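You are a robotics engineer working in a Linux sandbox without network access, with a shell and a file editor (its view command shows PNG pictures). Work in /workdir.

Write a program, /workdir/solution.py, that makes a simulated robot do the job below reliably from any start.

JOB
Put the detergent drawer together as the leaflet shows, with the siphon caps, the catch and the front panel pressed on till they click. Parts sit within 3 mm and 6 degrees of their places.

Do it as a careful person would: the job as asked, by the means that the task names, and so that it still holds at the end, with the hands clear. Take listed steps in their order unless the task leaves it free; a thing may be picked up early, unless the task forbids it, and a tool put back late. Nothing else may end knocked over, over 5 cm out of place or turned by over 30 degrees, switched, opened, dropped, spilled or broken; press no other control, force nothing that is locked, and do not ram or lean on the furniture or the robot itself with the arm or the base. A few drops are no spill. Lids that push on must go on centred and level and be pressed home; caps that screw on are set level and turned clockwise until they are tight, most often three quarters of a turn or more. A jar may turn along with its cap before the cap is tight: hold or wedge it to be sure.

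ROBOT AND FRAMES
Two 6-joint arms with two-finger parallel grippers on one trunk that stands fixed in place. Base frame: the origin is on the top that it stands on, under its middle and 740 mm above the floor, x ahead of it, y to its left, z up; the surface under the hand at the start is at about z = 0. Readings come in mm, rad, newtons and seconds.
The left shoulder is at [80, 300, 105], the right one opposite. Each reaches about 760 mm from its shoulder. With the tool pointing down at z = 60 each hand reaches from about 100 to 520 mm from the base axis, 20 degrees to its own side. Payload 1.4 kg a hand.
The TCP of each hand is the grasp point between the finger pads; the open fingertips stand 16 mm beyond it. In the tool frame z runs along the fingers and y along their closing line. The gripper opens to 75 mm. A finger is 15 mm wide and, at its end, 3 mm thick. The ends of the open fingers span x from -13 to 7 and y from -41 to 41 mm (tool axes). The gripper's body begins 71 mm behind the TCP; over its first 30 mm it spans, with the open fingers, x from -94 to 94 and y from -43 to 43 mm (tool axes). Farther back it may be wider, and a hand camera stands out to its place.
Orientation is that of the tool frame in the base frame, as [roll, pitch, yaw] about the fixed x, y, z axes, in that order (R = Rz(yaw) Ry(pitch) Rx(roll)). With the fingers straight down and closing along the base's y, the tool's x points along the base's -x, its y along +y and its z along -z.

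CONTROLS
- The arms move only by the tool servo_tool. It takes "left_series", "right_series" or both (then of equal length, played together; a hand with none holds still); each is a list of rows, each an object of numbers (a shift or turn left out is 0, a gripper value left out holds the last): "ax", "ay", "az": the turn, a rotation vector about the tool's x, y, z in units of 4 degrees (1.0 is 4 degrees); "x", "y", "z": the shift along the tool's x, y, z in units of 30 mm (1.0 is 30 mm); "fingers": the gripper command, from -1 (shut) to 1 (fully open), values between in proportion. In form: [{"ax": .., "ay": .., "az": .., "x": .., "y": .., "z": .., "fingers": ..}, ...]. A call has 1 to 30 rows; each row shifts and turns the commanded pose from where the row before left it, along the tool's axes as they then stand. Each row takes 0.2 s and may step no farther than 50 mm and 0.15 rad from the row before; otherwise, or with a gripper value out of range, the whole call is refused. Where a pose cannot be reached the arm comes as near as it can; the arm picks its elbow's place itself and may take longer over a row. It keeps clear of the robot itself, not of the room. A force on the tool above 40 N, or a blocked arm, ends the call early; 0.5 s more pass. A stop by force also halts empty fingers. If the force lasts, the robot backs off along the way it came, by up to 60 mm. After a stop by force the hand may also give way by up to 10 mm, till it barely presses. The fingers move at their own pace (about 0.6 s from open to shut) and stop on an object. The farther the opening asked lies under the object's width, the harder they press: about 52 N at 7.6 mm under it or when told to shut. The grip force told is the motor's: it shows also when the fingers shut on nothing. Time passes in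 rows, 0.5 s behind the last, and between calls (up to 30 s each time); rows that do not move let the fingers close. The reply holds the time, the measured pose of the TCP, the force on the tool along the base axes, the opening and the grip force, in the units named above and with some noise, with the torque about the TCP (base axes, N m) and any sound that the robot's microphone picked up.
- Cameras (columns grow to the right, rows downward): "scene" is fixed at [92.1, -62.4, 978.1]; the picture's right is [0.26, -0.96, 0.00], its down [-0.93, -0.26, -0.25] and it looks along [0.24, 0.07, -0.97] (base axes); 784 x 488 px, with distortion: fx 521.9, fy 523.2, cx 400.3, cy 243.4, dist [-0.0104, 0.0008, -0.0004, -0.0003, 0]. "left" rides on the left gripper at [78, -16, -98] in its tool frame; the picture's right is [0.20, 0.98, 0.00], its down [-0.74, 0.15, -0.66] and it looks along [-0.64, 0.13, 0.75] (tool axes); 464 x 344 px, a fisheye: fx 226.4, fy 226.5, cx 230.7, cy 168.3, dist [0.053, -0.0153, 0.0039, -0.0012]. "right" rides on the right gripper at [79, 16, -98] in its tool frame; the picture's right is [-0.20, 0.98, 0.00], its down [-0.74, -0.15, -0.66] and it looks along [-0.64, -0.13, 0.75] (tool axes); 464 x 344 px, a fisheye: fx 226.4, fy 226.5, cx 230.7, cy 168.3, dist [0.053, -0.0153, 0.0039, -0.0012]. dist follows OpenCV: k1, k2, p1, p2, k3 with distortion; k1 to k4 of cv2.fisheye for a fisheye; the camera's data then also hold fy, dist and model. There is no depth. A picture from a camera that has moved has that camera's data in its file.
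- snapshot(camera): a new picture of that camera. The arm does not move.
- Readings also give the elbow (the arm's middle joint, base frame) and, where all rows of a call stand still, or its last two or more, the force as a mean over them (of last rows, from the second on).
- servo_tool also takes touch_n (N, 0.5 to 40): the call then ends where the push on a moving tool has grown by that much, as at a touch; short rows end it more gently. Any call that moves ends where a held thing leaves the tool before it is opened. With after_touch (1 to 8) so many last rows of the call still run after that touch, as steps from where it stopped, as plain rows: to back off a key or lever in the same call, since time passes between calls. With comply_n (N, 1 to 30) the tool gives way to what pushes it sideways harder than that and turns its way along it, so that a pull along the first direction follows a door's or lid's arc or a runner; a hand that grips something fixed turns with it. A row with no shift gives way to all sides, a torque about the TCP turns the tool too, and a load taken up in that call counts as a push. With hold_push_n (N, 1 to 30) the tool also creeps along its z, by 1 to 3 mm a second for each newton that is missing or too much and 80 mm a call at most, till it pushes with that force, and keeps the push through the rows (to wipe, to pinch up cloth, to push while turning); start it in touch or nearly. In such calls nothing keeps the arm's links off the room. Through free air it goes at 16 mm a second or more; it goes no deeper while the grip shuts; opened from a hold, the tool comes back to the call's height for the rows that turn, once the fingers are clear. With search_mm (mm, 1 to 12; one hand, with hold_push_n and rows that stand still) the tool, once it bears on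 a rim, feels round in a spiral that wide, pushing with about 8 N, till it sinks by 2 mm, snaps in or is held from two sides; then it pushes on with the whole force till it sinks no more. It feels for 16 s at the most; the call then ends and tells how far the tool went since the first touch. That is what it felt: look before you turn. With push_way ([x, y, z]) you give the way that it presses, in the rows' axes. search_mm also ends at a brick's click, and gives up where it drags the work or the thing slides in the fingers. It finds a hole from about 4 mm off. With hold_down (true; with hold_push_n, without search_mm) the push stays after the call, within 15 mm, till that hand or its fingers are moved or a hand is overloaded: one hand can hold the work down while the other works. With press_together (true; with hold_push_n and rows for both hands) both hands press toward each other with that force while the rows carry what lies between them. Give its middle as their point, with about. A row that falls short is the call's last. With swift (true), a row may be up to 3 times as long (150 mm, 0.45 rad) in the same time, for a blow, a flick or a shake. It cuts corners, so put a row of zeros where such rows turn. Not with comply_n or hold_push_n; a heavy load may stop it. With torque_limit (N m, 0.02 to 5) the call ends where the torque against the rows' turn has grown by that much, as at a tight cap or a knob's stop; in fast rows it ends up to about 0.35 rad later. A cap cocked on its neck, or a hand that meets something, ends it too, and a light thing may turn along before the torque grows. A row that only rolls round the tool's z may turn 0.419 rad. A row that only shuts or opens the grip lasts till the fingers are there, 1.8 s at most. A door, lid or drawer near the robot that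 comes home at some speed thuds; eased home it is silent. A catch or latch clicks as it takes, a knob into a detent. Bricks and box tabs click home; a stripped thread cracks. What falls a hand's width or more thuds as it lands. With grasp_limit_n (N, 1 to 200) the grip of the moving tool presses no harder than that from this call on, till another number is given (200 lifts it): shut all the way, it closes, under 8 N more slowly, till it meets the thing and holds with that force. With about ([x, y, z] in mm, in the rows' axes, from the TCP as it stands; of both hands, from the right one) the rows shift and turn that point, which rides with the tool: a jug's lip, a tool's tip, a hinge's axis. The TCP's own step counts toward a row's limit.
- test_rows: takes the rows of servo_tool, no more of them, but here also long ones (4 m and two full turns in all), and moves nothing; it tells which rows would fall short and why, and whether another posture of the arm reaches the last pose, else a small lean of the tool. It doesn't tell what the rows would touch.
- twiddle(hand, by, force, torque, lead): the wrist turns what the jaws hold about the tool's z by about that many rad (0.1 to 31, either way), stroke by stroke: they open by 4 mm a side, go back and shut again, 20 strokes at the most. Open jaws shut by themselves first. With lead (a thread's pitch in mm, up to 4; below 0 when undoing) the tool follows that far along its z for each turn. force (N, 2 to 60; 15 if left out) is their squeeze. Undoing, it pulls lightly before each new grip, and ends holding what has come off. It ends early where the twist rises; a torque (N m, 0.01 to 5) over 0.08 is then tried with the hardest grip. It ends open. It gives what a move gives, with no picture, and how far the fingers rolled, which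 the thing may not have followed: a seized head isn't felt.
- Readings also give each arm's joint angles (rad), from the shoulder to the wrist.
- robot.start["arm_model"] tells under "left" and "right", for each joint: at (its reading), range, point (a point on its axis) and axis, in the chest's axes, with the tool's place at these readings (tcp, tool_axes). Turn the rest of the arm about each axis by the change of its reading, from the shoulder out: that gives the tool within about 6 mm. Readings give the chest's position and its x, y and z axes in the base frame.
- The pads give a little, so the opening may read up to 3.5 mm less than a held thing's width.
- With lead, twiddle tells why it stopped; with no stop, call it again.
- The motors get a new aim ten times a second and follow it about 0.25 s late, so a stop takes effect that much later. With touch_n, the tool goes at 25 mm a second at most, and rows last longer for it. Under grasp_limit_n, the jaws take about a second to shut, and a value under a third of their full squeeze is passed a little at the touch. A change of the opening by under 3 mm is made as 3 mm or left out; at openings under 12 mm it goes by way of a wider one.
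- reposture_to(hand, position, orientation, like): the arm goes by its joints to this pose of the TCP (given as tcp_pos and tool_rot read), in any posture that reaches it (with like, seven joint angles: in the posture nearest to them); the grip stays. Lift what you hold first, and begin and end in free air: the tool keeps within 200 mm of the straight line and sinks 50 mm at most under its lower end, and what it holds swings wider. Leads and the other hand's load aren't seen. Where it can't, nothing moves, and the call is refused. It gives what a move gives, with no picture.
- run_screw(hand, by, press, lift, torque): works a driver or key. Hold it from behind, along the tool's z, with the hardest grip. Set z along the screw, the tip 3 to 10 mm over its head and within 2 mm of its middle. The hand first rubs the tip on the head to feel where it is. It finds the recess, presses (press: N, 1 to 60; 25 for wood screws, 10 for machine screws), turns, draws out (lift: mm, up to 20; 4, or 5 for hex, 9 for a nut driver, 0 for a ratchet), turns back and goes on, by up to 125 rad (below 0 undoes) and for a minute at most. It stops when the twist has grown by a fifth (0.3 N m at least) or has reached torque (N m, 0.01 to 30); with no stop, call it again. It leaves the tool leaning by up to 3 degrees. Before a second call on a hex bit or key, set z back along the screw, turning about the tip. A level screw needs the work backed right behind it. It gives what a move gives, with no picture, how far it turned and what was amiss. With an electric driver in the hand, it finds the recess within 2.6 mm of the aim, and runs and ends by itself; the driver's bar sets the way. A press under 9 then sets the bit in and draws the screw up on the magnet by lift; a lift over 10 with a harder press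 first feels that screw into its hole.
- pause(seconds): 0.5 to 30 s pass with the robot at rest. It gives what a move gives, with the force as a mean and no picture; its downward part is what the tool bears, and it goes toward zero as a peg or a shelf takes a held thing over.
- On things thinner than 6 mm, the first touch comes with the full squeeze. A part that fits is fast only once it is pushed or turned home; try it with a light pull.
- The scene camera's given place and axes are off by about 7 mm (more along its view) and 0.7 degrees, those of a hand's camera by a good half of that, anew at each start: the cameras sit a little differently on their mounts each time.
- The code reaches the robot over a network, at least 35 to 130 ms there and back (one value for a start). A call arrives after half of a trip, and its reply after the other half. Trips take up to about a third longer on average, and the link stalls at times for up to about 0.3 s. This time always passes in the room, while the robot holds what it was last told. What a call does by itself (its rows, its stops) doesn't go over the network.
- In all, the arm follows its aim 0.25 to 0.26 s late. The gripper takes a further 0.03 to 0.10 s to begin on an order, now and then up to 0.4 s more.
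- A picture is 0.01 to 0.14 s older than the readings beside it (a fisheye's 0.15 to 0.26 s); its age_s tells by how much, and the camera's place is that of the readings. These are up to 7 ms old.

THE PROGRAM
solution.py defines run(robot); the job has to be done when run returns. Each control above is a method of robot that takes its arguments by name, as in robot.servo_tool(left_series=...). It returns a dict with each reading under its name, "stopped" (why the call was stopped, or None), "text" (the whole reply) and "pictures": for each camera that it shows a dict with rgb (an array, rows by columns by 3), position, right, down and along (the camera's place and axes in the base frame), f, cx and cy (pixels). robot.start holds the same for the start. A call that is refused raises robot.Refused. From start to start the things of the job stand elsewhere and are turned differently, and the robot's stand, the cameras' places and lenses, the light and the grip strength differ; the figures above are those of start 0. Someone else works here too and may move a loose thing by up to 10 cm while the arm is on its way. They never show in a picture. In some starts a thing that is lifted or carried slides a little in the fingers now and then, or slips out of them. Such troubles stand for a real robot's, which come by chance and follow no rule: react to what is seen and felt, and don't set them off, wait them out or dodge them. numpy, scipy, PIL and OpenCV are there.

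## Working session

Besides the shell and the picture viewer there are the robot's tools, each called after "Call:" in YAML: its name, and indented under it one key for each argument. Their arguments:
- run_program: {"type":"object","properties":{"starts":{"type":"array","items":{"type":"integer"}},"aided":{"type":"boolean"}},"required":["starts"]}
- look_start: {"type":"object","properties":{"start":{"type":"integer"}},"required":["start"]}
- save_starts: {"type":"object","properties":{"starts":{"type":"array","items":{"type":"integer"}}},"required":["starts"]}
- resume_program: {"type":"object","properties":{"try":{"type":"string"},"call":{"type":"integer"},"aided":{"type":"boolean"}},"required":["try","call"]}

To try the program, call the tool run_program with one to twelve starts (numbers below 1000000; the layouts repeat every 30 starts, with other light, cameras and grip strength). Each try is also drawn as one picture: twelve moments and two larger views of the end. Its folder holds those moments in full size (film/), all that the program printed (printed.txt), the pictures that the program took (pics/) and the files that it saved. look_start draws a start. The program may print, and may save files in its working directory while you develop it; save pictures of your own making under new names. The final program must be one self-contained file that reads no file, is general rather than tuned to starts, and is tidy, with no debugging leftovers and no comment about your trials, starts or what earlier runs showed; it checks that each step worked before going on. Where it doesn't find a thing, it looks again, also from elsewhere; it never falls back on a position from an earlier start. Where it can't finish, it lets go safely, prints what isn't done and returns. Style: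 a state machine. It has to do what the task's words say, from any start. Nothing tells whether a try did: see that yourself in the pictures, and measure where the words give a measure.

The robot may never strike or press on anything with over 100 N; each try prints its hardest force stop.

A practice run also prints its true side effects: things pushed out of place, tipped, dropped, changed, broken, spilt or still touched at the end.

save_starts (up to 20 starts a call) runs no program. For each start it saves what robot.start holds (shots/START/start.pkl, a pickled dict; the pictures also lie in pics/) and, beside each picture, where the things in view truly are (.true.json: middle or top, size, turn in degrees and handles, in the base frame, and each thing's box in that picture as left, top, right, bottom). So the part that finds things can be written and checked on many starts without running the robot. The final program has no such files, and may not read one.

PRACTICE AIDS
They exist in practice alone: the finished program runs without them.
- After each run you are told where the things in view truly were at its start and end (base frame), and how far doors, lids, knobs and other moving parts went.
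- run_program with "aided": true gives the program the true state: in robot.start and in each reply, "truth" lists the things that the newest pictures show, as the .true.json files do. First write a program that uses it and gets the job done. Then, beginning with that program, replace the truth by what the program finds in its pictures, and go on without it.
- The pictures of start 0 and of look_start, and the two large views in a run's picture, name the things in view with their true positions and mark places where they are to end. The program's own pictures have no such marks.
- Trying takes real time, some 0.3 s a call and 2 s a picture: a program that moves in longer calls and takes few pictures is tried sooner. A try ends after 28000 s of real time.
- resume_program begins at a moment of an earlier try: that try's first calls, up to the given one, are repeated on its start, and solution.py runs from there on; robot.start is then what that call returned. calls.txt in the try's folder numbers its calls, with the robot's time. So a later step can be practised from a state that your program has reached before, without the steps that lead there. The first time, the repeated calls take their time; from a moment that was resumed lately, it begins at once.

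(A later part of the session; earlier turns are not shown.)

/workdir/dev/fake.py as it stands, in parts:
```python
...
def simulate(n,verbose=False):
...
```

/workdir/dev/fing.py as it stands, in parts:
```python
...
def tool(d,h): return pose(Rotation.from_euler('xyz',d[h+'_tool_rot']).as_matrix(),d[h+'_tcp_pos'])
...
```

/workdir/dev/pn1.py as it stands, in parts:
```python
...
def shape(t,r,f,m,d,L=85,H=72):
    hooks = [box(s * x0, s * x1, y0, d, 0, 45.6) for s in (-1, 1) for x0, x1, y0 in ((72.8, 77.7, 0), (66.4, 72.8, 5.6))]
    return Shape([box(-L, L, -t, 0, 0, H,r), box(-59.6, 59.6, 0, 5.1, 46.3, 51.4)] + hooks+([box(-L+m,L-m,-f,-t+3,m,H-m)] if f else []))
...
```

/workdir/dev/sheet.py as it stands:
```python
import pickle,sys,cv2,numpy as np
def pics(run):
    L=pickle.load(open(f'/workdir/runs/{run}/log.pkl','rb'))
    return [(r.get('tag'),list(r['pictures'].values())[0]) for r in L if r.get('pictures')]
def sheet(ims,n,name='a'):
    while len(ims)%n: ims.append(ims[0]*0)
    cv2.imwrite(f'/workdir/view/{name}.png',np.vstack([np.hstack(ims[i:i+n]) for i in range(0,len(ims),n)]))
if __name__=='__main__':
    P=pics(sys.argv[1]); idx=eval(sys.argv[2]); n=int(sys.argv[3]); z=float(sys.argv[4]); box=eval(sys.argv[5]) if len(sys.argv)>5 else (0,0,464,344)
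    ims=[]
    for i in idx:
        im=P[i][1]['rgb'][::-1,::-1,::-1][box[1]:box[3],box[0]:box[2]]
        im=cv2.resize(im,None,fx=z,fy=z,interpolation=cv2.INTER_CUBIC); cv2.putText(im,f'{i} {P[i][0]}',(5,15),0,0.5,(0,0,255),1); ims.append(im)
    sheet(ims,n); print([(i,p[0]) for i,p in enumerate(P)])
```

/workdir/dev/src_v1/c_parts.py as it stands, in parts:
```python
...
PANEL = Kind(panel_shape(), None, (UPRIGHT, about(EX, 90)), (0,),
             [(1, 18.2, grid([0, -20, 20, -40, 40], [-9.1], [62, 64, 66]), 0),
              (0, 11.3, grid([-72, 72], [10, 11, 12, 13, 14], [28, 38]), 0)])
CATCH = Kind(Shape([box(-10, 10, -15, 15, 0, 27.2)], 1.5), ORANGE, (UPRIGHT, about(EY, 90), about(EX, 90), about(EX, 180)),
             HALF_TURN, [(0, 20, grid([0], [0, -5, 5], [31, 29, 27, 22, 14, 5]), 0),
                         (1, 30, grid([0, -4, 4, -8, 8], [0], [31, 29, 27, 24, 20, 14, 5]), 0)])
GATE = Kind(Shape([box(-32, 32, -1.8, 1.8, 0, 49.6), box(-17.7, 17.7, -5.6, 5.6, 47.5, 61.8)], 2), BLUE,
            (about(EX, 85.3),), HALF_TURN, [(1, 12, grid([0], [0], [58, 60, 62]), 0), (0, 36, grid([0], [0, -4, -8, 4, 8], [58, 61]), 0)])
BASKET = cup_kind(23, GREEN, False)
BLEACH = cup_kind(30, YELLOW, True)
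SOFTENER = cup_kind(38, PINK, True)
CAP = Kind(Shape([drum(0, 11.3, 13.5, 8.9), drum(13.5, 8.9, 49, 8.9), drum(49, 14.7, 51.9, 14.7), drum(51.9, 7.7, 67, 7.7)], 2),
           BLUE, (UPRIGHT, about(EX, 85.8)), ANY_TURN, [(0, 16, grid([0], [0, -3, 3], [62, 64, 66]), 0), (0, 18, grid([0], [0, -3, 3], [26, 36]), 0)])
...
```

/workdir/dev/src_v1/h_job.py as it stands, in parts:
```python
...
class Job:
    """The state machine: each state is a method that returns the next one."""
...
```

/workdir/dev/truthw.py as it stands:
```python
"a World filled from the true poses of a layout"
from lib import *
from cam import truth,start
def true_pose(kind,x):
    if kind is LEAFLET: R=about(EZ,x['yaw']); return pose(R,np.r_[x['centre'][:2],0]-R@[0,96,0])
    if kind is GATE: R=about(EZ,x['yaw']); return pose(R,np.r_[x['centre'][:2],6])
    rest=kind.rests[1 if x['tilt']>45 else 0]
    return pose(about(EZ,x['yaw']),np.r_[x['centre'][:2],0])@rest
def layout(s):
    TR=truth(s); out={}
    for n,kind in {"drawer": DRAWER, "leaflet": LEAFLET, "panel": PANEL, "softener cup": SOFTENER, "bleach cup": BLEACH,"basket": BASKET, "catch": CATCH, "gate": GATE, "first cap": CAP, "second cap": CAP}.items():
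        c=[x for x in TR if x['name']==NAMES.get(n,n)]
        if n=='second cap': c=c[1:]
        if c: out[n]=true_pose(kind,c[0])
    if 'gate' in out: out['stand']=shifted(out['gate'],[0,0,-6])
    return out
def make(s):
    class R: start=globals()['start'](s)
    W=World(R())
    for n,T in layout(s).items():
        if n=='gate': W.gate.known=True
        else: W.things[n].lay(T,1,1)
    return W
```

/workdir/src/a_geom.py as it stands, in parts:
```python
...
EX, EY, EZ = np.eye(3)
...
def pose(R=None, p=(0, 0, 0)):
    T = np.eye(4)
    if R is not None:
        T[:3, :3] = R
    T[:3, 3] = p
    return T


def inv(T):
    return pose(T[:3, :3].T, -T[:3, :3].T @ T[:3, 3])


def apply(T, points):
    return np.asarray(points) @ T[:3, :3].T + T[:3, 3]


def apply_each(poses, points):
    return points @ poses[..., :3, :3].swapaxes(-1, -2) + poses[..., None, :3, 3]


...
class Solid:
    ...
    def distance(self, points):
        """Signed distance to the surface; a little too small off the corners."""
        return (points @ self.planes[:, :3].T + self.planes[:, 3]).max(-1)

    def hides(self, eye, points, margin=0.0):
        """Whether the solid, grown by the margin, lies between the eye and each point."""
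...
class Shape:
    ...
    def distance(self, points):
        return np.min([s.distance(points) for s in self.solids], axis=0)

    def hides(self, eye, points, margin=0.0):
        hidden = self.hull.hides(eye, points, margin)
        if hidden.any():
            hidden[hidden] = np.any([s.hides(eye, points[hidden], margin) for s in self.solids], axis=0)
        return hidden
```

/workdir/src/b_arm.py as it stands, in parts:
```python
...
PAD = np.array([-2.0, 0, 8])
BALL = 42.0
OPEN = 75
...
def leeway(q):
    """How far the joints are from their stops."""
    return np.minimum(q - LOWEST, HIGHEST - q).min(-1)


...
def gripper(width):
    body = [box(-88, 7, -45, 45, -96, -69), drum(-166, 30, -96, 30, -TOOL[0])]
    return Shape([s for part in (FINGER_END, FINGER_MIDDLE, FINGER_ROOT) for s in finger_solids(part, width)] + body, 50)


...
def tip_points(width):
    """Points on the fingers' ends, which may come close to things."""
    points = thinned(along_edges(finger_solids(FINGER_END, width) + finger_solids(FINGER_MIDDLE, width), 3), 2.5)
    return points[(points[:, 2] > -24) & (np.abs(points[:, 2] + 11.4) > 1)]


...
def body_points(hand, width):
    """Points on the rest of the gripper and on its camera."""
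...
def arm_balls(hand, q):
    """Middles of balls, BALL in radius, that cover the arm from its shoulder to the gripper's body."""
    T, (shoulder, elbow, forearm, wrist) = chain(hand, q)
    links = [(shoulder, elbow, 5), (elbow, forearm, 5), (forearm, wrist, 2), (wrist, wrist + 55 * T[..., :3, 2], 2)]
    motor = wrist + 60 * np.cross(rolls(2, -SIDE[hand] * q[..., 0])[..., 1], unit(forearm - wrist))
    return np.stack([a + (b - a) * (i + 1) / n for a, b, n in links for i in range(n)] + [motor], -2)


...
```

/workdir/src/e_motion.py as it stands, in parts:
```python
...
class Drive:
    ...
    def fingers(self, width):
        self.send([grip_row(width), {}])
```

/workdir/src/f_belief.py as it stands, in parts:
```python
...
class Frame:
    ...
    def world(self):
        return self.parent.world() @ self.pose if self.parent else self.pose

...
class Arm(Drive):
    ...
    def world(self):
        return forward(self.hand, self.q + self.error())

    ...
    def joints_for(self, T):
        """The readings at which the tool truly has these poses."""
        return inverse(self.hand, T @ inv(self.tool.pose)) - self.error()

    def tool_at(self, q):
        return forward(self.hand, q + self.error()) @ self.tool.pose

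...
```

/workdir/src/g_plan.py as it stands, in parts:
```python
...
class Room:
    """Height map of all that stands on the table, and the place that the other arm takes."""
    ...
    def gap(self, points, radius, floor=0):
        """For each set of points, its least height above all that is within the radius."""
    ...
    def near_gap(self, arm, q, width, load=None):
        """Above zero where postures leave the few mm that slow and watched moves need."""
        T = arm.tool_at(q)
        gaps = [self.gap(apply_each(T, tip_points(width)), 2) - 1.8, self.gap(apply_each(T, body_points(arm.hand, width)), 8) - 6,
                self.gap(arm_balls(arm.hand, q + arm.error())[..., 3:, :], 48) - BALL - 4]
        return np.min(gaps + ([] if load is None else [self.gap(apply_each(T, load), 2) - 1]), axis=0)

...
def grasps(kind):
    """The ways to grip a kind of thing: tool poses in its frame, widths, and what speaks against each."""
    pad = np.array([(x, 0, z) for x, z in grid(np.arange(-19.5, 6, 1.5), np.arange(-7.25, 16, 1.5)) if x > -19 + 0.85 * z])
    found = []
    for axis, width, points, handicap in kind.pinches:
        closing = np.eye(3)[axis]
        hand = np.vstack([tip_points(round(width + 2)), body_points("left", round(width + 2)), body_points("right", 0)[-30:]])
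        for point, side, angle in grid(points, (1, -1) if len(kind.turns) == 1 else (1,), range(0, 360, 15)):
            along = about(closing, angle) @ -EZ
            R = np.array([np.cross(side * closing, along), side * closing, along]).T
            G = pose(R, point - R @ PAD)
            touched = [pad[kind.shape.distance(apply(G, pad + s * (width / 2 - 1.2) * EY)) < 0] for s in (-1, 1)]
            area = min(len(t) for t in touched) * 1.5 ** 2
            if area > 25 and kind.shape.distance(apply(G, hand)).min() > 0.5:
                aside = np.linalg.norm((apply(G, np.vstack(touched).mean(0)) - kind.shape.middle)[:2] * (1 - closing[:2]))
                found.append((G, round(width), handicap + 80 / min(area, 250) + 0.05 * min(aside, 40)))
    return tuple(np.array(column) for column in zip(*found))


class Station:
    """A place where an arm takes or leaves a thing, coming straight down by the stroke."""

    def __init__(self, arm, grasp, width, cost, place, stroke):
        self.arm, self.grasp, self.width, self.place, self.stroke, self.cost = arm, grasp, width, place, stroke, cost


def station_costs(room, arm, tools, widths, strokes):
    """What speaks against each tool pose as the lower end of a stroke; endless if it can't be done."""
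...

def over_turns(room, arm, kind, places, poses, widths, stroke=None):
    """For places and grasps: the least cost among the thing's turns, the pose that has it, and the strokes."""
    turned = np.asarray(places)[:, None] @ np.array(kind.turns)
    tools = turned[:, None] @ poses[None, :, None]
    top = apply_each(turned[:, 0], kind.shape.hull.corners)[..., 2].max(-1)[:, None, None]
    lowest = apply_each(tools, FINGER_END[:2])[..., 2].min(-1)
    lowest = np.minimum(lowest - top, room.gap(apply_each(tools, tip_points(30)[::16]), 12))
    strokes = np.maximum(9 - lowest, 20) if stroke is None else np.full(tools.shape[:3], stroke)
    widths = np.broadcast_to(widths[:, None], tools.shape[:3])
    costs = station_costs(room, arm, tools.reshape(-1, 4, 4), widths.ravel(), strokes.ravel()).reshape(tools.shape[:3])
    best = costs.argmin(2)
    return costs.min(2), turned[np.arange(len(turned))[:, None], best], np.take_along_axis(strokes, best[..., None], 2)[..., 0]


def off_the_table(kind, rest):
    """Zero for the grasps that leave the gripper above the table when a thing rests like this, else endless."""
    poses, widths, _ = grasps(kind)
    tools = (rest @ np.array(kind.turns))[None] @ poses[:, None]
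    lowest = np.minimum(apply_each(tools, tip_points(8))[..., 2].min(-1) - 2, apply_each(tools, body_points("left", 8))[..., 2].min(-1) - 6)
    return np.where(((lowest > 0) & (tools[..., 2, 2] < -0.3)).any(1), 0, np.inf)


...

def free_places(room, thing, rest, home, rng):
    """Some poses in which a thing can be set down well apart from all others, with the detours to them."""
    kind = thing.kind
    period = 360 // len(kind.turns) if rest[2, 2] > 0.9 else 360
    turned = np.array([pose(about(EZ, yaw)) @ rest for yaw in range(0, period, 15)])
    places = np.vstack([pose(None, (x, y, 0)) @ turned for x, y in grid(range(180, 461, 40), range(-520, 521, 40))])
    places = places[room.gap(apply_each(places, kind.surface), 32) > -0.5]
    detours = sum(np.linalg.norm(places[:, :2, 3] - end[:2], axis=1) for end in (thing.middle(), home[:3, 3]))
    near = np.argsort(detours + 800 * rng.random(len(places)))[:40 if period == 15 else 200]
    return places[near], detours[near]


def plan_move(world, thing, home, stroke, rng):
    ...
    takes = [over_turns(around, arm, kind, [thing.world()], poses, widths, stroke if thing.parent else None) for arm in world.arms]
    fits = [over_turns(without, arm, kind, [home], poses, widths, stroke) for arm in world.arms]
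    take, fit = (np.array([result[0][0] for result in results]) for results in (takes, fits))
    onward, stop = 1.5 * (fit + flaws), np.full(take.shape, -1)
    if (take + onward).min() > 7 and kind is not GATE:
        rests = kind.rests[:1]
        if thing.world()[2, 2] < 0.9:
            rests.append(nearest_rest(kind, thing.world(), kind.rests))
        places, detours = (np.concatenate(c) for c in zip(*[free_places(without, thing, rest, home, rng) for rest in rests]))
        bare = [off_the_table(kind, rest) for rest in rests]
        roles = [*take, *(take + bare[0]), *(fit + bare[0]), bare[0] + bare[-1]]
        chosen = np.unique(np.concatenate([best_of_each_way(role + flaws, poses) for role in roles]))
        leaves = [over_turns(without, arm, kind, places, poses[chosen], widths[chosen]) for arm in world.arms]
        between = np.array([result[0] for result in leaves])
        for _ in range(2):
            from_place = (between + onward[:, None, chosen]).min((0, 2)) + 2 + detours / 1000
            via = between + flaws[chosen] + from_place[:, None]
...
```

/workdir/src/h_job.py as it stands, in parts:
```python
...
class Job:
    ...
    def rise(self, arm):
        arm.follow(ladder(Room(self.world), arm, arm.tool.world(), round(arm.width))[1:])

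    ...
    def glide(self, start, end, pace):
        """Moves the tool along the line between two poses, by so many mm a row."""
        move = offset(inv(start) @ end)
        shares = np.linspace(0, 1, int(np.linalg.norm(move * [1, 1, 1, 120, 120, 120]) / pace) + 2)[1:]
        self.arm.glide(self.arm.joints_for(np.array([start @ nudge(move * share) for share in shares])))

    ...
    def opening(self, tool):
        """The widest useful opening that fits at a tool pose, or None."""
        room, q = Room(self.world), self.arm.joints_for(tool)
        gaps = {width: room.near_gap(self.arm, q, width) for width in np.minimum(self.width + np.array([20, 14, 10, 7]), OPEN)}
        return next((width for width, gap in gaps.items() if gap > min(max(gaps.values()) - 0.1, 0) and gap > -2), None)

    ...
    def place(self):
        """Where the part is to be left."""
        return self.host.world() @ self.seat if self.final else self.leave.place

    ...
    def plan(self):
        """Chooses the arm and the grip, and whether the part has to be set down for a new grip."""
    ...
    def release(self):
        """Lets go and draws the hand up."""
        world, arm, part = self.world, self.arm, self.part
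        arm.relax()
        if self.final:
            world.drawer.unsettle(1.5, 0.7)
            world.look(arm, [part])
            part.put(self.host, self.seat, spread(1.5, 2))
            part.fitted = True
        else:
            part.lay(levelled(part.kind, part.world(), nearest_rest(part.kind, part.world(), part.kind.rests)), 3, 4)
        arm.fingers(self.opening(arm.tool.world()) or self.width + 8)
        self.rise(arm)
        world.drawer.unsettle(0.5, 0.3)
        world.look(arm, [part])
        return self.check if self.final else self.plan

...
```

View /workdir/shots/6/pics/000_scene.png

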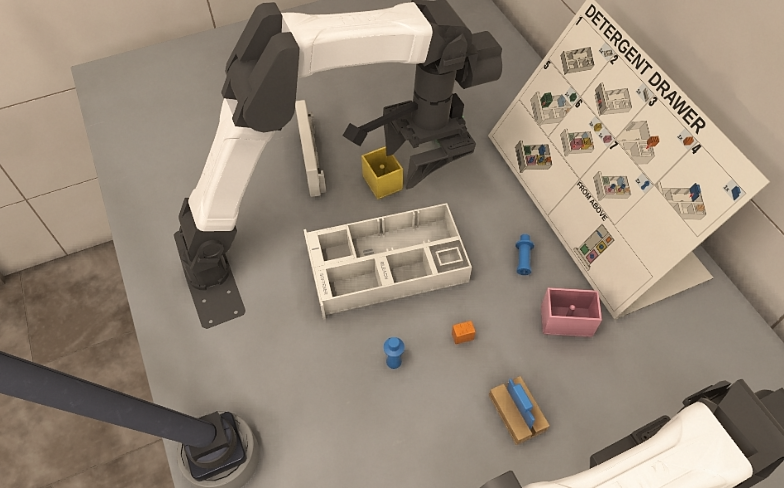

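```bash
cd /workdir/dev; cat > q4.py <<'E'
from truthw import *
n=int(sys.argv[1]); name=sys.argv[2]
W=make(n); t=W.things[name]; room=Room(W); kind=t.kind
poses,widths,flaws=grasps(kind)
tools=((t.world()@np.array(kind.turns))[None]@poses[:,None]).reshape(-1,4,4); w=np.repeat(widths,len(kind.turns))
for arm in W.arms:
    i=np.flatnonzero(tools[:,2,2]<-0.15); low=arm.joints_for(tools[i]); high=arm.joints_for(tools[i]+20*(pose(None,EZ)-np.eye(4)))
    sl=np.minimum(leeway(low),leeway(high)); ok=sl>0.04
    print(arm.hand,len(i),'reach',ok.sum(),'best slack',sl.max())
    for width in np.unique(w):
        k=np.flatnonzero(ok&(w[i]==width))
        if not len(k): continue
        T=arm.tool_at(low[k])
        g=np.array([room.gap(apply_each(T, tip_points(width+8)), 2) - 1.8, room.gap(apply_each(T, body_points(arm.hand, width+8)), 8) - 6, room.gap(arm_balls(arm.hand, low[k])[..., 3:, :], 48) - BALL - 4]).T
        o=np.argsort(-g.min(1))[:6]
        for j in o: print(width,g[j],T[j][:3,2],apply(T[j],PAD),sl[k[j]])
E
python3 q4.py 6 'second cap'; python3 fake.py '[13]' v | head -120 | awk '{printf "%s; ",$0}'
```

```text
left 1477 reach 466 best slack 1.2417959924405155
16 [ 6.39  7.1  69.46] [ 0.37 -0.22 -0.9 ] [513.41 130.58  19.1 ] 0.8205134602699446
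16 [ 3.4   4.11 66.47] [ 0.37 -0.22 -0.9 ] [513.22 130.69  16.1 ] 0.8317744755648881
16 [ 0.94  6.95 69.31] [ 0.37 -0.22 -0.9 ] [515.11 129.55  18.95] 0.8163553652280684
16 [ 0.85  3.96 66.32] [ 0.37 -0.22 -0.9 ] [514.93 129.67  15.96] 0.8276258478543714
16 [ 0.41  1.12 63.48] [ 0.37 -0.22 -0.9 ] [513.03 130.81  13.11] 0.8429785300157508
16 [-1.88 36.96 68.66] [ 0.16 -0.1  -0.98] [513.41 130.58  19.1 ] 0.2989903021137921
18 [ 3.46  4.17 66.53] [ 0.37 -0.22 -0.9 ] [547.6  110.03  16.17] 0.693028571827357
18 [ 0.47  1.18 63.54] [ 0.37 -0.22 -0.9 ] [547.41 110.15  13.17] 0.7048573430998315
18 [-2.52 -1.81 60.55] [ 0.37 -0.22 -0.9 ] [547.22 110.26  10.18] 0.71639961175637
18 [-14.47  19.45  61.2 ] [ 0.29  0.12 -0.95] [538.64 114.51  16.8 ] 0.08490063284338595
18 [-15.61   3.11  62.21] [ 0.26 -0.42 -0.87] [547.99 110.7   16.06] 0.588696540252523
18 [-16.61  -1.17  62.21] [ 0.49 -0.03 -0.87] [547.19 109.37  16.06] 0.7900152096310249
right 1477 reach 371 best slack 0.7330797436042329
16 [-16.4   14.8   24.47] [ 0.42  0.31 -0.85] [512.61 129.31  18.69] 0.23277186524568944
16 [-16.98  -7.65  21.48] [ 0.42  0.31 -0.85] [512.61 129.31  18.69] 0.37477698003779936
16 [-17.4    8.16  32.33] [ 0.2   0.46 -0.86] [512.61 129.31  18.69] 0.2984609191296954
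16 [-17.55   8.01  32.18] [ 0.2   0.46 -0.86] [514.32 128.28  18.55] 0.2952146604008341
16 [-18.04   7.87  32.04] [ 0.2   0.46 -0.86] [516.03 127.26  18.4 ] 0.29197251521202716
16 [-18.4    2.78  35.49] [ 0.6   0.14 -0.78] [512.61 129.31  18.69] 0.4343408904379406
18 [-18.83  -1.1   54.4 ] [ 0.2   0.46 -0.86] [546.8  108.76  15.76] 0.09711099188543265
18 [-22.93  -0.15  22.56] [ 0.6   0.14 -0.78] [546.8  108.76  15.76] 0.3168688419480696
18 [-23.21   8.56  48.81] [ 0.2   0.46 -0.86] [547.41 110.15  13.17] 0.08173753588139338
18 [-23.76 -11.76  56.11] [ 0.32  0.63 -0.71] [546.45 108.25  15.29] 0.28568158909058683
18 [-25.19 -16.41   1.88] [ 0.53  0.48 -0.7 ] [537.9  113.39  16.02] 0.7206256402041316
18 [-25.71  -2.74  19.96] [ 0.6   0.14 -0.78] [547.41 110.15  13.17] 0.30736359442307454
survey None 0; search None 103; next_step None 103; plan panel 103; reach panel 103; grip panel 126; carry panel 159; set_down panel 185; release panel 207; plan panel 221; reach panel 221; grip panel 273; carry panel 304; set_down panel 309; release panel 331; plan panel 342; reach panel 342; grip panel 346; carry panel 377; set_down panel 381; release panel 403; plan panel 414; reach panel 414; grip panel 418; carry panel 449; set_down panel 453; release panel 475; plan panel 486; reach panel 486; grip panel 490; carry panel 521; set_down panel 525; release panel 547; plan panel 558; reach panel 558; grip panel 562; carry panel 593; set_down panel 598; release panel 620; plan panel 631; reach panel 631; grip panel 635; carry panel 666; set_down panel 673; release panel 695; plan panel 706; reach panel 706; grip panel 710; carry panel 741; set_down panel 745; release panel 767; plan panel 778; reach panel 778; grip panel 782; carry panel 813; set_down panel 817; release panel 839; plan panel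 850; reach panel 850; grip panel 854; carry panel 885; set_down panel 889; release panel 911; plan panel 922; reach panel 922; grip panel 926; carry panel 957; set_down panel 962; release panel 984; plan panel 995; reach panel 995; grip panel 999; carry panel 1030; set_down panel 1034; release panel 1056; plan panel 1067; reach panel 1067; grip panel 1071; carry panel 1102; set_down panel 1106; release panel 1128; plan panel 1139; reach panel 1139; grip panel 1143; carry panel 1174; set_down panel 1178; release panel 1200; plan panel 1211; give_up panel 1211; next_step panel 1211; plan catch 1211; find_ribs catch 1211; plan catch 1236; reach catch 1236; grip catch 1274; carry catch 1307; set_down catch 1326; release catch 1348; plan catch 1363; find_ribs catch 1363; plan catch 1375; reach catch 1375; grip catch 1387; carry catch 1420; watch catch 1445; enter catch 1467; lower catch 1482; press catch 1486; release catch 1493; check catch 1509; next_step catch 1509; plan gate 1509; reach gate 1509; grip gate 1550; carry gate 1586; watch gate 1611; enter gate 1634; lower gate 1649; release gate 1663; check gate 1674; 
```

```bash
cd /workdir/dev; cat > q5.py <<'E'
from fake import *
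import fake
n=int(sys.argv[1]); name=sys.argv[2]; G=Job.plan.__globals__; pm=G['plan_move']; cnt=[0]
def wrapped(world,thing,home,stroke,rng):
    r=pm(world,thing,home,stroke,rng)
    if thing.name==name:
        kind, around, without = thing.kind, Room(world), Room(world, thing)
        poses, widths, flaws = grasps(kind)
        takes = [over_turns(around, arm, kind, [thing.world()], poses, widths, stroke if thing.parent else None) for arm in world.arms]
        fits = [over_turns(without, arm, kind, [home], poses, widths, stroke) for arm in world.arms]
        take, fit = (np.array([result[0][0] for result in results]) for results in (takes, fits))
        print('take',take.min(1),np.isfinite(take).sum(1),'fit',fit.min(1),np.isfinite(fit).sum(1),'direct',(take+1.5*(fit+flaws)).min(1),'home',home[:3,3])
        if cnt[0]==0:
          for a in (0,1):
            for k in np.argsort(fit[a]+flaws)[:4]: print('   fit',a,fit[a,k].round(2),flaws[k].round(2),widths[k],apply(poses[k],PAD),poses[k][:3,2],poses[k][:3,0])
        if r: print('  ->',r[0].arm.hand,r[0].width,apply(r[0].grasp,PAD),r[0].grasp[:3,2],r[0].grasp[:3,0],r[0].cost,r[1].cost,r[1].place[:3,3],r[1].place[2,2],r[2])
        else: print('  -> None')
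        cnt[0]+=1
        if cnt[0]>3: sys.exit()
    return r
G['plan_move']=wrapped
simulate(n)
E
python3 q5.py 6 'second cap'; python3 q5.py 13 panel
```

```text
take [inf inf] [0 0] fit [0.21 0.58] [62 34] direct [inf inf] home [263.55 166.57   8.5 ]
   fit 0 0.51 0.34 18 [ 0.  3. 36.] [ 0.   -0.26 -0.97] [ 0.    0.97 -0.26]
   fit 0 0.51 0.35 18 [ 0.  0. 36.] [ 0.   -0.26 -0.97] [ 0.    0.97 -0.26]
   fit 0 0.22 0.89 16 [ 0.  0. 62.] [ 0.    0.26 -0.97] [-0.    0.97  0.26]
   fit 0 0.21 0.95 16 [ 0.  3. 62.] [ 0.    0.26 -0.97] [-0.    0.97  0.26]
   fit 1 0.59 0.92 16 [ 0. -3. 62.] [ 0.    0.5  -0.87] [-0.    0.87  0.5 ]
   fit 1 0.64 0.89 16 [ 0.  0. 62.] [ 0.    0.5  -0.87] [-0.    0.87  0.5 ]
   fit 1 1.12 0.42 18 [ 0. -3. 36.] [ 0.   -0.5  -0.87] [ 0.    0.87 -0.5 ]
   fit 1 0.58 1.09 16 [ 0. -3. 64.] [ 0.    0.5  -0.87] [-0.    0.87  0.5 ]
  -> None
take [inf inf] [0 0] fit [0.21 0.58] [62 34] direct [inf inf] home [263.55 166.57   8.5 ]
  -> None
take [inf inf] [0 0] fit [0.21 0.58] [62 34] direct [inf inf] home [263.55 166.57   8.5 ]
  -> None
take [inf inf] [0 0] fit [0.21 0.58] [62 34] direct [inf inf] home [263.55 166.57   8.5 ]
  -> None
take [0.17 0.6 ] [106  13] fit [0.91 1.12] [16 18] direct [inf inf] home [494.9  -40.72   0.  ]
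   fit 0 1.46 0.64 20 [ 0.  -9.8 62. ] [-0.71  0.   -0.71] [-0.71  0.    0.71]
   fit 0 1.46 0.64 20 [ 0.  -9.8 64. ] [-0.71  0.   -0.71] [-0.71  0.    0.71]
   fit 0 1.46 0.64 20 [ 0.  -9.8 66. ] [-0.71  0.   -0.71] [-0.71  0.    0.71]
   fit 0 0.91 1.64 20 [20.  -9.8 64. ] [-0.71  0.   -0.71] [-0.71  0.    0.71]
   fit 1 1.39 1.35 20 [-20.   -9.8  64. ] [ 0.5   0.   -0.87] [-0.87  0.   -0.5 ]
   fit 1 1.54 1.38 20 [-20.   -9.8  66. ] [ 0.5   0.   -0.87] [-0.87  0.   -0.5 ]
   fit 1 2.03 1.28 20 [20.  -9.8 66. ] [ 0.71  0.   -0.71] [-0.71  0.   -0.71]
   fit 1 2.19 1.22 20 [20.  -9.8 64. ] [ 0.71  0.   -0.71] [-0.71  0.   -0.71]
  -> right 11 [-72.   13.5  28. ] [ 0.   -0.71 -0.71] [ 0.   -0.71  0.71] 2.1805581343783698 2.4806856601765483 [262.55 195.58   0.  ] 1.0 False
take [0.17 1.14] [100   8] fit [0.91 1.12] [16 18] direct [inf inf] home [494.9  -40.72   0.  ]
  -> left 20 [ 0.  -9.8 66. ] [-0.26  0.   -0.97] [-0.97  0.    0.26] 0.17347753363094032 0.17347753363093865 [263.61 196.39   0.  ] 1.0 False
take [0.17 1.14] [123  10] fit [0.91 1.12] [16 18] direct [inf inf] home [494.9  -40.72   0.  ]
  -> left 20 [ 0.  -9.8 66. ] [-0.26  0.   -0.97] [-0.97  0.    0.26] 0.17347753363093865 0.17347753363093865 [263.61 196.39   0.  ] 1.0 False
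take [0.17 1.14] [123  10] fit [0.91 1.12] [16 18] direct [inf inf] home [494.9  -40.72   0.  ]
  -> left 20 [ 0.  -9.8 66. ] [-0.26  0.   -0.97] [-0.97  0.    0.26] 0.17347753363093865 0.17347753363093865 [263.61 196.39   0.  ] 1.0 False
```

View /workdir/shots/13/pics/000_scene.png

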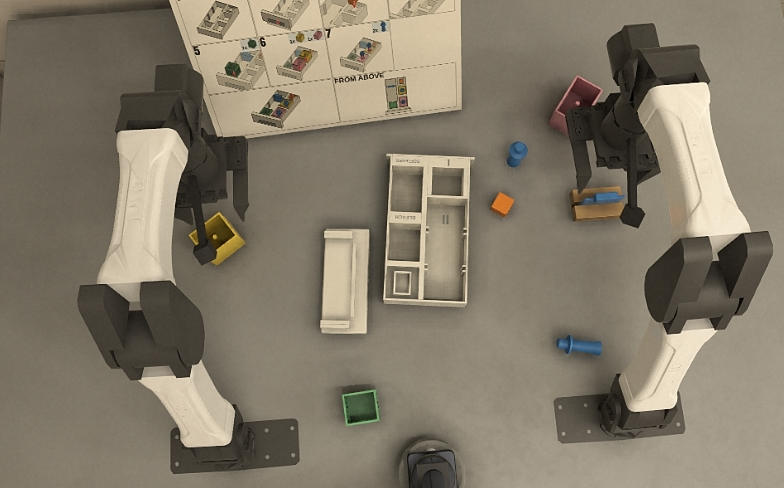

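```bash
cd /workdir; python3 - <<'E'
p='src/g_plan.py'; s=open(p).read()
s=s.replace("""            if area > 25 and kind.shape.distance(apply(G, hand)).min() > 0.5:
""","""            gap = min(kind.shape.distance(apply(G, hand)).min(), gripper(round(width + 2)).distance(apply(inv(G), kind.shape.point)).min())
            if area > 25 and gap > 0.3:
""")
s=s.replace('''class Station:''','''def catches(kind, grasp, opening, up):
    """Whether the open hand would catch on a thing on its way straight up from a grasp, or down to it."""
    return gripper(int(opening)).hides(-1e4 * up @ grasp[:3, :3], apply(inv(grasp), kind.shape.point[::2]), 1.5).any()


class Station:''')
s=s.replace("""    widths = np.broadcast_to(widths[:, None], tools.shape[:3])
    costs = station_costs(room, arm, tools.reshape(-1, 4, 4), widths.ravel(), strokes.ravel()).reshape(tools.shape[:3])
""","""    costs = station_costs(room, arm, tools.reshape(-1, 4, 4), np.broadcast_to(widths[:, None], strokes.shape).ravel(), strokes.ravel())
    costs, ups = costs.reshape(strokes.shape), turned[..., 2, :3].round(2)
    for up in np.unique(ups.reshape(-1, 3), axis=0):
        facing = (ups == up).all(-1)
        for k in np.flatnonzero((np.isfinite(costs) & facing[:, None]).any((0, 2))):
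            costs[:, k][facing] += np.inf if catches(kind, poses[k], widths[k] + 8, up) else 0
""")
s=s.replace("""    kind, around, without = thing.kind, Room(world), Room(world, thing)
""","""    kind, room = thing.kind, Room(world, thing)
""").replace("over_turns(around, ","over_turns(room, ").replace("over_turns(without, ","over_turns(room, ").replace("free_places(without, ","free_places(room, ")
open(p,'w').write(s)
p='src/h_job.py'; s=open(p).read()
s=s.replace("""        room, q = Room(self.world), self.arm.joints_for(tool)
        gaps = {width: room.near_gap(self.arm, q, width) for width in np.minimum(self.width + np.array([20, 14, 10, 7]), OPEN)}
""","""        room, q, place = Room(self.world, self.part), self.arm.joints_for(tool), self.part.world()
        gaps = {width: room.near_gap(self.arm, q, width) for width in np.minimum(self.width + np.array([20, 14, 10, 7]), OPEN)
                if width < self.width + 8 or not catches(self.part.kind, inv(place) @ tool, width + 2, place[2, :3])}
""")
open(p,'w').write(s)
p='dev/q5.py'; s=open(p).read()
s=s.replace("over_turns(around","over_turns(without"); open(p,'w').write(s)
E
cd dev; python3 - <<'E'
from lib import *
for n in 'PANEL CATCH GATE BASKET BLEACH SOFTENER CAP'.split():
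    t=time.time(); k=globals()[n]; P,W,F=grasps(k); print(n,len(P),{int(w):int((W==w).sum()) for w in np.unique(W)},len(k.shape.point),round(time.time()-t,1))
P,W,F=grasps(CAP)
for p,w,f in zip(P,W,F):
    if w==18: print(apply(p,PAD).round(),p[:3,2].round(2),end='; ')
E
python3 q5.py 6 'second cap'; python3 q5.py 13 panel
```

```text
PANEL 538 {11: 302, 20: 236} 696 1.5
CATCH 1272 {20: 432, 30: 840} 204 0.4
GATE 182 {12: 72, 36: 110} 320 0.2
BASKET 720 {46: 360, 50: 360} 308 0.5
BLEACH 766 {3: 46, 50: 360, 60: 360} 800 1.0
SOFTENER 393 {3: 52, 50: 341} 836 0.6
CAP 134 {16: 87, 18: 47} 960 0.4
[ 0.  0. 26.] [ 0.    0.71 -0.71]; [ 0.  0. 26.] [ 0.    0.87 -0.5 ]; [ 0.  0. 26.] [ 0.    0.97 -0.26]; [ 0.  0. 26.] [ 0.  1. -0.]; [ 0.  0. 26.] [0.   0.97 0.26]; [ 0.  0. 26.] [ 0.   -0.71  0.71]; [ 0.  0. 26.] [ 0.   -0.87  0.5 ]; [ 0.  0. 26.] [ 0.   -0.97  0.26]; [ 0.  0. 26.] [ 0. -1.  0.]; [ 0.  0. 36.] [ 0.    0.97 -0.26]; [ 0.  0. 36.] [ 0.  1. -0.]; [ 0.  0. 36.] [0.   0.97 0.26]; [ 0.  0. 36.] [0.   0.87 0.5 ]; [ 0.  0. 36.] [ 0.   -0.5   0.87]; [ 0.  0. 36.] [ 0.   -0.71  0.71]; [ 0.  0. 36.] [ 0.   -0.87  0.5 ]; [ 0. -3. 26.] [ 0.    0.71 -0.71]; [ 0. -3. 26.] [ 0.    0.87 -0.5 ]; [ 0. -3. 26.] [ 0.    0.97 -0.26]; [ 0. -3. 26.] [ 0.  1. -0.]; [ 0. -3. 26.] [0.   0.97 0.26]; [ 0. -3. 26.] [ 0.   -0.71  0.71]; [ 0. -3. 26.] [ 0.   -0.87  0.5 ]; [ 0. -3. 26.] [ 0.   -0.97  0.26]; [ 0. -3. 26.] [ 0. -1.  0.]; [ 0. -3. 36.] [ 0.    0.97 -0.26]; [ 0. -3. 36.] [ 0.  1. -0.]; [ 0. -3. 36.] [0.   0.97 0.26]; [ 0. -3. 36.] [0.   0.87 0.5 ]; [ 0. -3. 36.] [ 0.   -0.5   0.87]; [ 0. -3. 36.] [ 0.   -0.71  0.71]; [ 0. -3. 36.] [ 0.   -0.87  0.5 ]; [ 0.  3. 26.] [ 0.    0.87 -0.5 ]; [ 0.  3. 26.] [ 0.    0.97 -0.26]; [ 0.  3. 26.] [ 0.  1. -0.]; [ 0.  3. 26.] [ 0.   -0.5   0.87];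 [ 0.  3. 26.] [ 0.   -0.71  0.71]; [ 0.  3. 26.] [ 0.   -0.87  0.5 ]; [ 0.  3. 26.] [ 0.   -0.97  0.26]; [ 0.  3. 26.] [ 0. -1.  0.]; [ 0.  3. 36.] [ 0.    0.97 -0.26]; [ 0.  3. 36.] [ 0.  1. -0.]; [ 0.  3. 36.] [0.   0.97 0.26]; [ 0.  3. 36.] [ 0.   -0.5   0.87]; [ 0.  3. 36.] [ 0.   -0.71  0.71]; [ 0.  3. 36.] [ 0.   -0.87  0.5 ]; [ 0.  3. 36.] [ 0.   -0.97  0.26]; take [0.42  inf] [1 0] fit [0.21 0.58] [50 26] direct [inf inf] home [263.55 166.57   8.5 ]
   fit 0 0.22 0.89 16 [ 0.  0. 62.] [ 0.    0.26 -0.97] [-0.    0.97  0.26]
   fit 0 0.21 0.95 16 [ 0.  3. 62.] [ 0.    0.26 -0.97] [-0.    0.97  0.26]
   fit 0 0.23 0.94 16 [ 0. -3. 62.] [ 0.    0.26 -0.97] [-0.    0.97  0.26]
   fit 0 0.3 0.92 16 [ 0. -3. 62.] [ 0.    0.5  -0.87] [-0.    0.87  0.5 ]
   fit 1 0.59 0.92 16 [ 0. -3. 62.] [ 0.    0.5  -0.87] [-0.    0.87  0.5 ]
   fit 1 0.58 1.09 16 [ 0. -3. 64.] [ 0.    0.5  -0.87] [-0.    0.87  0.5 ]
   fit 1 0.64 1.08 16 [ 0.  0. 64.] [ 0.    0.5  -0.87] [-0.    0.87  0.5 ]
   fit 1 0.81 0.95 16 [ 0.  3. 62.] [ 0.    0.5  -0.87] [-0.    0.87  0.5 ]
  -> left 16 [ 0. -3. 66.] [ 0.    0.97 -0.26] [-0.    0.26  0.97] 0.4155628414045369 0.4155628414045369 [448.93  56.71  11.27] 0.07323819712763185 False
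take [0.18 0.41] [52 19] fit [0.21 0.58] [50 26] direct [4.48 4.72] home [263.55 166.57   8.5 ]
  -> left 16 [ 0.  3. 66.] [ 0.   -0.71 -0.71] [ 0.    0.71 -0.71] 0.49716831884989554 1.506180577029911 [263.55 166.57   8.5 ] 0.9999999999999997 True
6 rows 1499 calls 161 pics 98 sim 396 cpu 15 nohelper:first cap
take [0.17 0.5 ] [122  16] fit [0.91 1.19] [12 16] direct [inf inf] home [494.9  -40.72   0.  ]
   fit 0 1.46 0.64 20 [ 0.  -9.8 62. ] [-0.71  0.   -0.71] [-0.71  0.    0.71]
   fit 0 1.46 0.64 20 [ 0.  -9.8 64. ] [-0.71  0.   -0.71] [-0.71  0.    0.71]
   fit 0 1.46 0.64 20 [ 0.  -9.8 66. ] [-0.71  0.   -0.71] [-0.71  0.    0.71]
   fit 0 0.91 1.64 20 [20.  -9.8 64. ] [-0.71  0.   -0.71] [-0.71  0.    0.71]
   fit 1 1.54 1.38 20 [-20.   -9.8  66. ] [ 0.5   0.   -0.87] [-0.87  0.   -0.5 ]
   fit 1 2.03 1.28 20 [20.  -9.8 66. ] [ 0.71  0.   -0.71] [-0.71  0.   -0.71]
   fit 1 2.19 1.22 20 [20.  -9.8 64. ] [ 0.71  0.   -0.71] [-0.71  0.   -0.71]
   fit 1 1.19 2.37 20 [-40.   -9.8  66. ] [ 0.5   0.   -0.87] [-0.87  0.   -0.5 ]
  -> None
take [0.17 0.5 ] [122  16] fit [0.91 1.19] [12 16] direct [inf inf] home [494.9  -40.72   0.  ]
  -> None
take [0.17 0.5 ] [122  16] fit [0.91 1.19] [12 16] direct [inf inf] home [494.9  -40.72   0.  ]
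  -> None
take [0.17 0.5 ] [122  16] fit [0.91 1.19] [12 16] direct [inf inf] home [494.9  -40.72   0.  ]
  -> None
```

```bash
cd /workdir/dev; python3 - <<'E'
from lib import *
P,W,F=grasps(PANEL)
for m in (1.5,1,0.5,0):
  print('margin',m)
  c=lambda g,w,up: gripper(int(w)).hides(-1e4*up@g[:3,:3],apply(inv(g),PANEL.shape.point[::2]),m).any()
  b=[np.isfinite(off_the_table(PANEL,r)) for r in PANEL.rests]
  for k in np.flatnonzero(b[0]&b[1]&(W==11)):
    if apply(P[k],PAD)[0]>0 and not c(P[k],19,PANEL.rests[0][2,:3]) and not c(P[k],19,PANEL.rests[1][2,:3]): print('  ',apply(P[k],PAD),P[k][:3,2],P[k][:3,0],F[k].round(2))
E
grep -h "plan panel" ../runs/012_*/printed.txt | head -30
```

```text
margin 1.5
margin 1
margin 0.5
   [72.  13.5 28. ] [ 0.   -0.71 -0.71] [ 0.    0.71 -0.71] 1.83
   [72.  13.5 38. ] [ 0.   -0.71 -0.71] [ 0.    0.71 -0.71] 2.41
margin 0
   [72.  11.5 38. ] [ 0.   -0.71 -0.71] [ 0.    0.71 -0.71] 1.88
   [72.  12.5 28. ] [ 0.   -0.71 -0.71] [ 0.    0.71 -0.71] 1.49
   [72.  12.5 38. ] [ 0.   -0.71 -0.71] [ 0.    0.71 -0.71] 1.98
   [72.  13.5 28. ] [ 0.   -0.71 -0.71] [ 0.    0.71 -0.71] 1.83
   [72.  13.5 38. ] [ 0.   -0.71 -0.71] [ 0.    0.71 -0.71] 2.41
[12 34s] plan panel left w 11 pad [72. 14. 38.] +45 -45 [241. 242.  14.] [219. 164.   0.]
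[17 42s] plan panel left w 11 pad [72. 14. 38.] +45 -45 [241. 242.  14.] [219. 164.   0.]
[23 49s] plan panel left w 11 pad [72. 14. 38.] +45 -45 [241. 242.  14.] [219. 204.   0.]
[27 56s] plan panel left w 11 pad [72. 14. 38.] +45 -45 [241. 242.  14.] [219. 204.   0.]
[33 62s] plan panel left w 11 pad [72. 14. 38.] +45 -45 [241. 242.  14.] [219. 164.   0.]
[37 69s] plan panel left w 11 pad [72. 14. 38.] +45 -45 [241. 242.  14.] [218. 203.   0.]
[42 82s] plan panel left w 11 pad [72. 14. 38.] +45 -45 [241. 242.  14.] [219. 204.   0.]
[48 88s] plan panel left w 11 pad [72. 14. 38.] +45 -45 [241. 242.  14.] [219. 164.   0.]
[52 96s] plan panel left w 11 pad [72. 14. 38.] +45 -45 [241. 242.  14.] [219. 164.   0.]
[56 106s] plan panel left w 11 pad [72. 14. 38.] +45 -45 [241. 242.  14.] [219. 164.   0.]
[12 38s] plan panel left w 11 pad [72. 13. 28.] +0 +0 [290. 238.  14.] [251. 165.  18.]
[35 71s] plan panel left w 11 pad [-72.  14.  28.] +45 -45 [258. 204.  14.] [260. 164.   0.]
[65 116s] plan panel left w 18 pad [ 0. -9. 64.] +0 +0 [264. 160.  36.] final
[12 38s] plan panel left w 18 pad [ 0. -9. 66.] -15 -15 [309. 257.  36.] final
```

```bash
cd /workdir; python3 - <<'E'
p='src/g_plan.py'; s=open(p).read()
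s=s.replace("def catches(kind, grasp, opening, up):","def catches(kind, grasp, opening, up, margin):").replace("kind.shape.point[::2]), 1.5).any()","kind.shape.point[::2]), margin).any()")
s=s.replace("""            costs[:, k][facing] += np.inf if catches(kind, poses[k], widths[k] + 8, up) else 0
""","""            if catches(kind, poses[k], widths[k] + 8, up, 1.5):
                costs[:, k][facing] += np.inf if catches(kind, poses[k], widths[k] + 8, up, 0.2) else 0.5
""")
open(p,'w').write(s)
p='src/h_job.py'; s=open(p).read()
s=s.replace("inv(place) @ tool, width + 2, place[2, :3])}","inv(place) @ tool, width, place[2, :3], 1.5)}")
s=s.replace("""        arm.fingers(self.opening(arm.tool.world()) or self.width + 8)
        self.rise(arm)
""","""        tool, place = arm.tool.world(), part.world()
        arm.fingers(self.opening(tool) or self.width + 8)
        if not self.final and catches(part.kind, inv(place) @ tool, arm.width, place[2, :3], 2):
            self.glide(tool, tool @ pose(None, -12 * EZ), 4)
        self.rise(arm)
""")
open(p,'w').write(s)
E
cd dev; python3 q5.py 13 panel | tail -8;  (timeout 550 python3 fake.py 'range(0,15)' > /tmp/f1.txt 2>&1 &); timeout 550 python3 fake.py 'range(15,30)' > /tmp/f2.txt 2>&1; sleep 25; cut -c1-300 /tmp/f1.txt /tmp/f2.txt
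```

```text
   fit 1 2.19 1.22 20 [20.  -9.8 64. ] [ 0.71  0.   -0.71] [-0.71  0.   -0.71]
  -> None
take [0.17 0.5 ] [148  27] fit [0.91 1.19] [13 18] direct [inf inf] home [494.9  -40.72   0.  ]
  -> None
take [0.17 0.5 ] [148  27] fit [0.91 1.19] [13 18] direct [inf inf] home [494.9  -40.72   0.  ]
  -> None
take [0.17 0.5 ] [148  27] fit [0.91 1.19] [13 18] direct [inf inf] home [494.9  -40.72   0.  ]
  -> None
0 rows 1418 calls 143 pics 93 sim 369 cpu 22 inspect:panel inspect:panel inspect:panel inspect:panel inspect:panel inspect:panel inspect:panel inspect:panel inspect:panel inspect:panel inspect:panel inspect:panel inspect:panel inspect:panel give_up:panel nohelper:softener cup
1 rows 1392 calls 154 pics 101 sim 371 cpu 20 inspect:panel inspect:panel inspect:panel inspect:panel inspect:panel inspect:panel inspect:panel inspect:panel inspect:panel inspect:panel inspect:panel inspect:panel inspect:panel inspect:panel give_up:panel nohelper:second cap
2 rows 1696 calls 174 pics 112 sim 444 cpu 20 inspect:panel inspect:panel inspect:panel inspect:panel inspect:panel inspect:panel inspect:panel inspect:panel inspect:panel inspect:panel inspect:panel inspect:panel inspect:panel inspect:panel give_up:panel
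3 rows 1345 calls 141 pics 93 sim 354 cpu 18 inspect:panel inspect:panel inspect:panel inspect:panel inspect:panel inspect:panel inspect:panel inspect:panel inspect:panel inspect:panel inspect:panel inspect:panel inspect:panel inspect:panel give_up:panel nohelper:softener cup
4 rows 1437 calls 155 pics 101 sim 380 cpu 20 inspect:panel inspect:panel inspect:panel inspect:panel inspect:panel inspect:panel inspect:panel inspect:panel inspect:panel inspect:panel inspect:panel inspect:panel inspect:panel inspect:panel give_up:panel nohelper:gate
5 rows 1267 calls 142 pics 96 sim 339 cpu 15 inspect:panel inspect:panel inspect:panel inspect:panel inspect:panel inspect:panel inspect:panel inspect:panel inspect:panel inspect:panel inspect:panel inspect:panel inspect:panel inspect:panel give_up:panel
6 rows 1499 calls 161 pics 98 sim 396 cpu 9 nohelper:first cap
7 rows 1442 calls 158 pics 104 sim 383 cpu 18 inspect:panel inspect:panel inspect:panel inspect:panel inspect:panel inspect:panel inspect:panel inspect:panel inspect:panel inspect:panel inspect:panel inspect:panel inspect:panel inspect:panel give_up:panel
8 rows 1577 calls 163 pics 98 sim 413 cpu 8 nohelper:panel
9 rows 1264 calls 140 pics 90 sim 337 cpu 18 inspect:panel inspect:panel inspect:panel inspect:panel inspect:panel inspect:panel inspect:panel inspect:panel inspect:panel inspect:panel inspect:panel inspect:panel inspect:panel inspect:panel give_up:panel nohelper:gate nohelper:bleach cup
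10 rows 1616 calls 175 pics 102 sim 428 cpu 9 nohelper:panel nohelper:catch nohelper:gate
11 rows 1284 calls 140 pics 91 sim 341 cpu 15 inspect:panel inspect:panel inspect:panel inspect:panel inspect:panel inspect:panel inspect:panel inspect:panel inspect:panel inspect:panel inspect:panel inspect:panel inspect:panel inspect:panel give_up:panel nohelper:gate nohelper:first cap
12 rows 1527 calls 155 pics 102 sim 398 cpu 16 inspect:panel inspect:panel inspect:panel inspect:panel inspect:panel inspect:panel inspect:panel inspect:panel inspect:panel inspect:panel inspect:panel inspect:panel inspect:panel inspect:panel give_up:panel nohelper:second cap
13 rows 1516 calls 167 pics 106 sim 403 cpu 21 inspect:panel inspect:panel inspect:panel inspect:panel inspect:panel inspect:panel inspect:panel inspect:panel inspect:panel inspect:panel inspect:panel inspect:panel inspect:panel inspect:panel give_up:panel nohelper:gate noway:basket nohelper:second 
15 rows 1746 calls 183 pics 108 sim 459 cpu 16
16 rows 1511 calls 158 pics 104 sim 397 cpu 19 inspect:panel inspect:panel inspect:panel inspect:panel inspect:panel inspect:panel inspect:panel inspect:panel inspect:panel inspect:panel inspect:panel inspect:panel inspect:panel inspect:panel give_up:panel
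17 rows 1233 calls 141 pics 80 sim 331 cpu 8 nohelper:catch nohelper:gate nohelper:bleach cup nohelper:softener cup nohelper:second cap
18 rows 1237 calls 140 pics 93 sim 331 cpu 18 inspect:panel inspect:panel inspect:panel inspect:panel inspect:panel inspect:panel inspect:panel inspect:panel inspect:panel inspect:panel inspect:panel inspect:panel inspect:panel inspect:panel give_up:panel nohelper:gate
19 rows 1425 calls 158 pics 93 sim 380 cpu 9 nohelper:catch nohelper:basket nohelper:first cap
20 rows 1342 calls 142 pics 91 sim 354 cpu 19 inspect:panel inspect:panel inspect:panel inspect:panel inspect:panel inspect:panel inspect:panel inspect:panel inspect:panel inspect:panel inspect:panel inspect:panel inspect:panel inspect:panel give_up:panel nohelper:softener cup nohelper:first cap
21 rows 1602 calls 175 pics 104 sim 425 cpu 11 nohelper:softener cup
22 rows 1515 calls 164 pics 98 sim 401 cpu 8 nohelper:basket
23 rows 1398 calls 150 pics 93 sim 370 cpu 7
24 rows 1483 calls 162 pics 95 sim 394 cpu 8 nohelper:panel nohelper:softener cup
25 rows 1523 calls 164 pics 97 sim 403 cpu 8 nohelper:softener cup
26 rows 1452 calls 155 pics 100 sim 383 cpu 21 inspect:panel inspect:panel inspect:panel inspect:panel inspect:panel inspect:panel inspect:panel inspect:panel inspect:panel inspect:panel inspect:panel inspect:panel inspect:panel inspect:panel give_up:panel nohelper:gate
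27 rows 1340 calls 140 pics 94 sim 352 cpu 21 inspect:panel inspect:panel inspect:panel inspect:panel inspect:panel inspect:panel inspect:panel inspect:panel inspect:panel inspect:panel inspect:panel inspect:panel inspect:panel inspect:panel give_up:panel nohelper:first cap
28 rows 1310 calls 139 pics 90 sim 345 cpu 17 inspect:panel inspect:panel inspect:panel inspect:panel inspect:panel inspect:panel inspect:panel inspect:panel inspect:panel inspect:panel inspect:panel inspect:panel inspect:panel inspect:panel give_up:panel nohelper:basket nohelper:softener cup
29 rows 1339 calls 139 pics 91 sim 351 cpu 17 inspect:panel inspect:panel inspect:panel inspect:panel inspect:panel inspect:panel inspect:panel inspect:panel inspect:panel inspect:panel inspect:panel inspect:panel inspect:panel inspect:panel give_up:panel nohelper:softener cup nohelper:first cap
```

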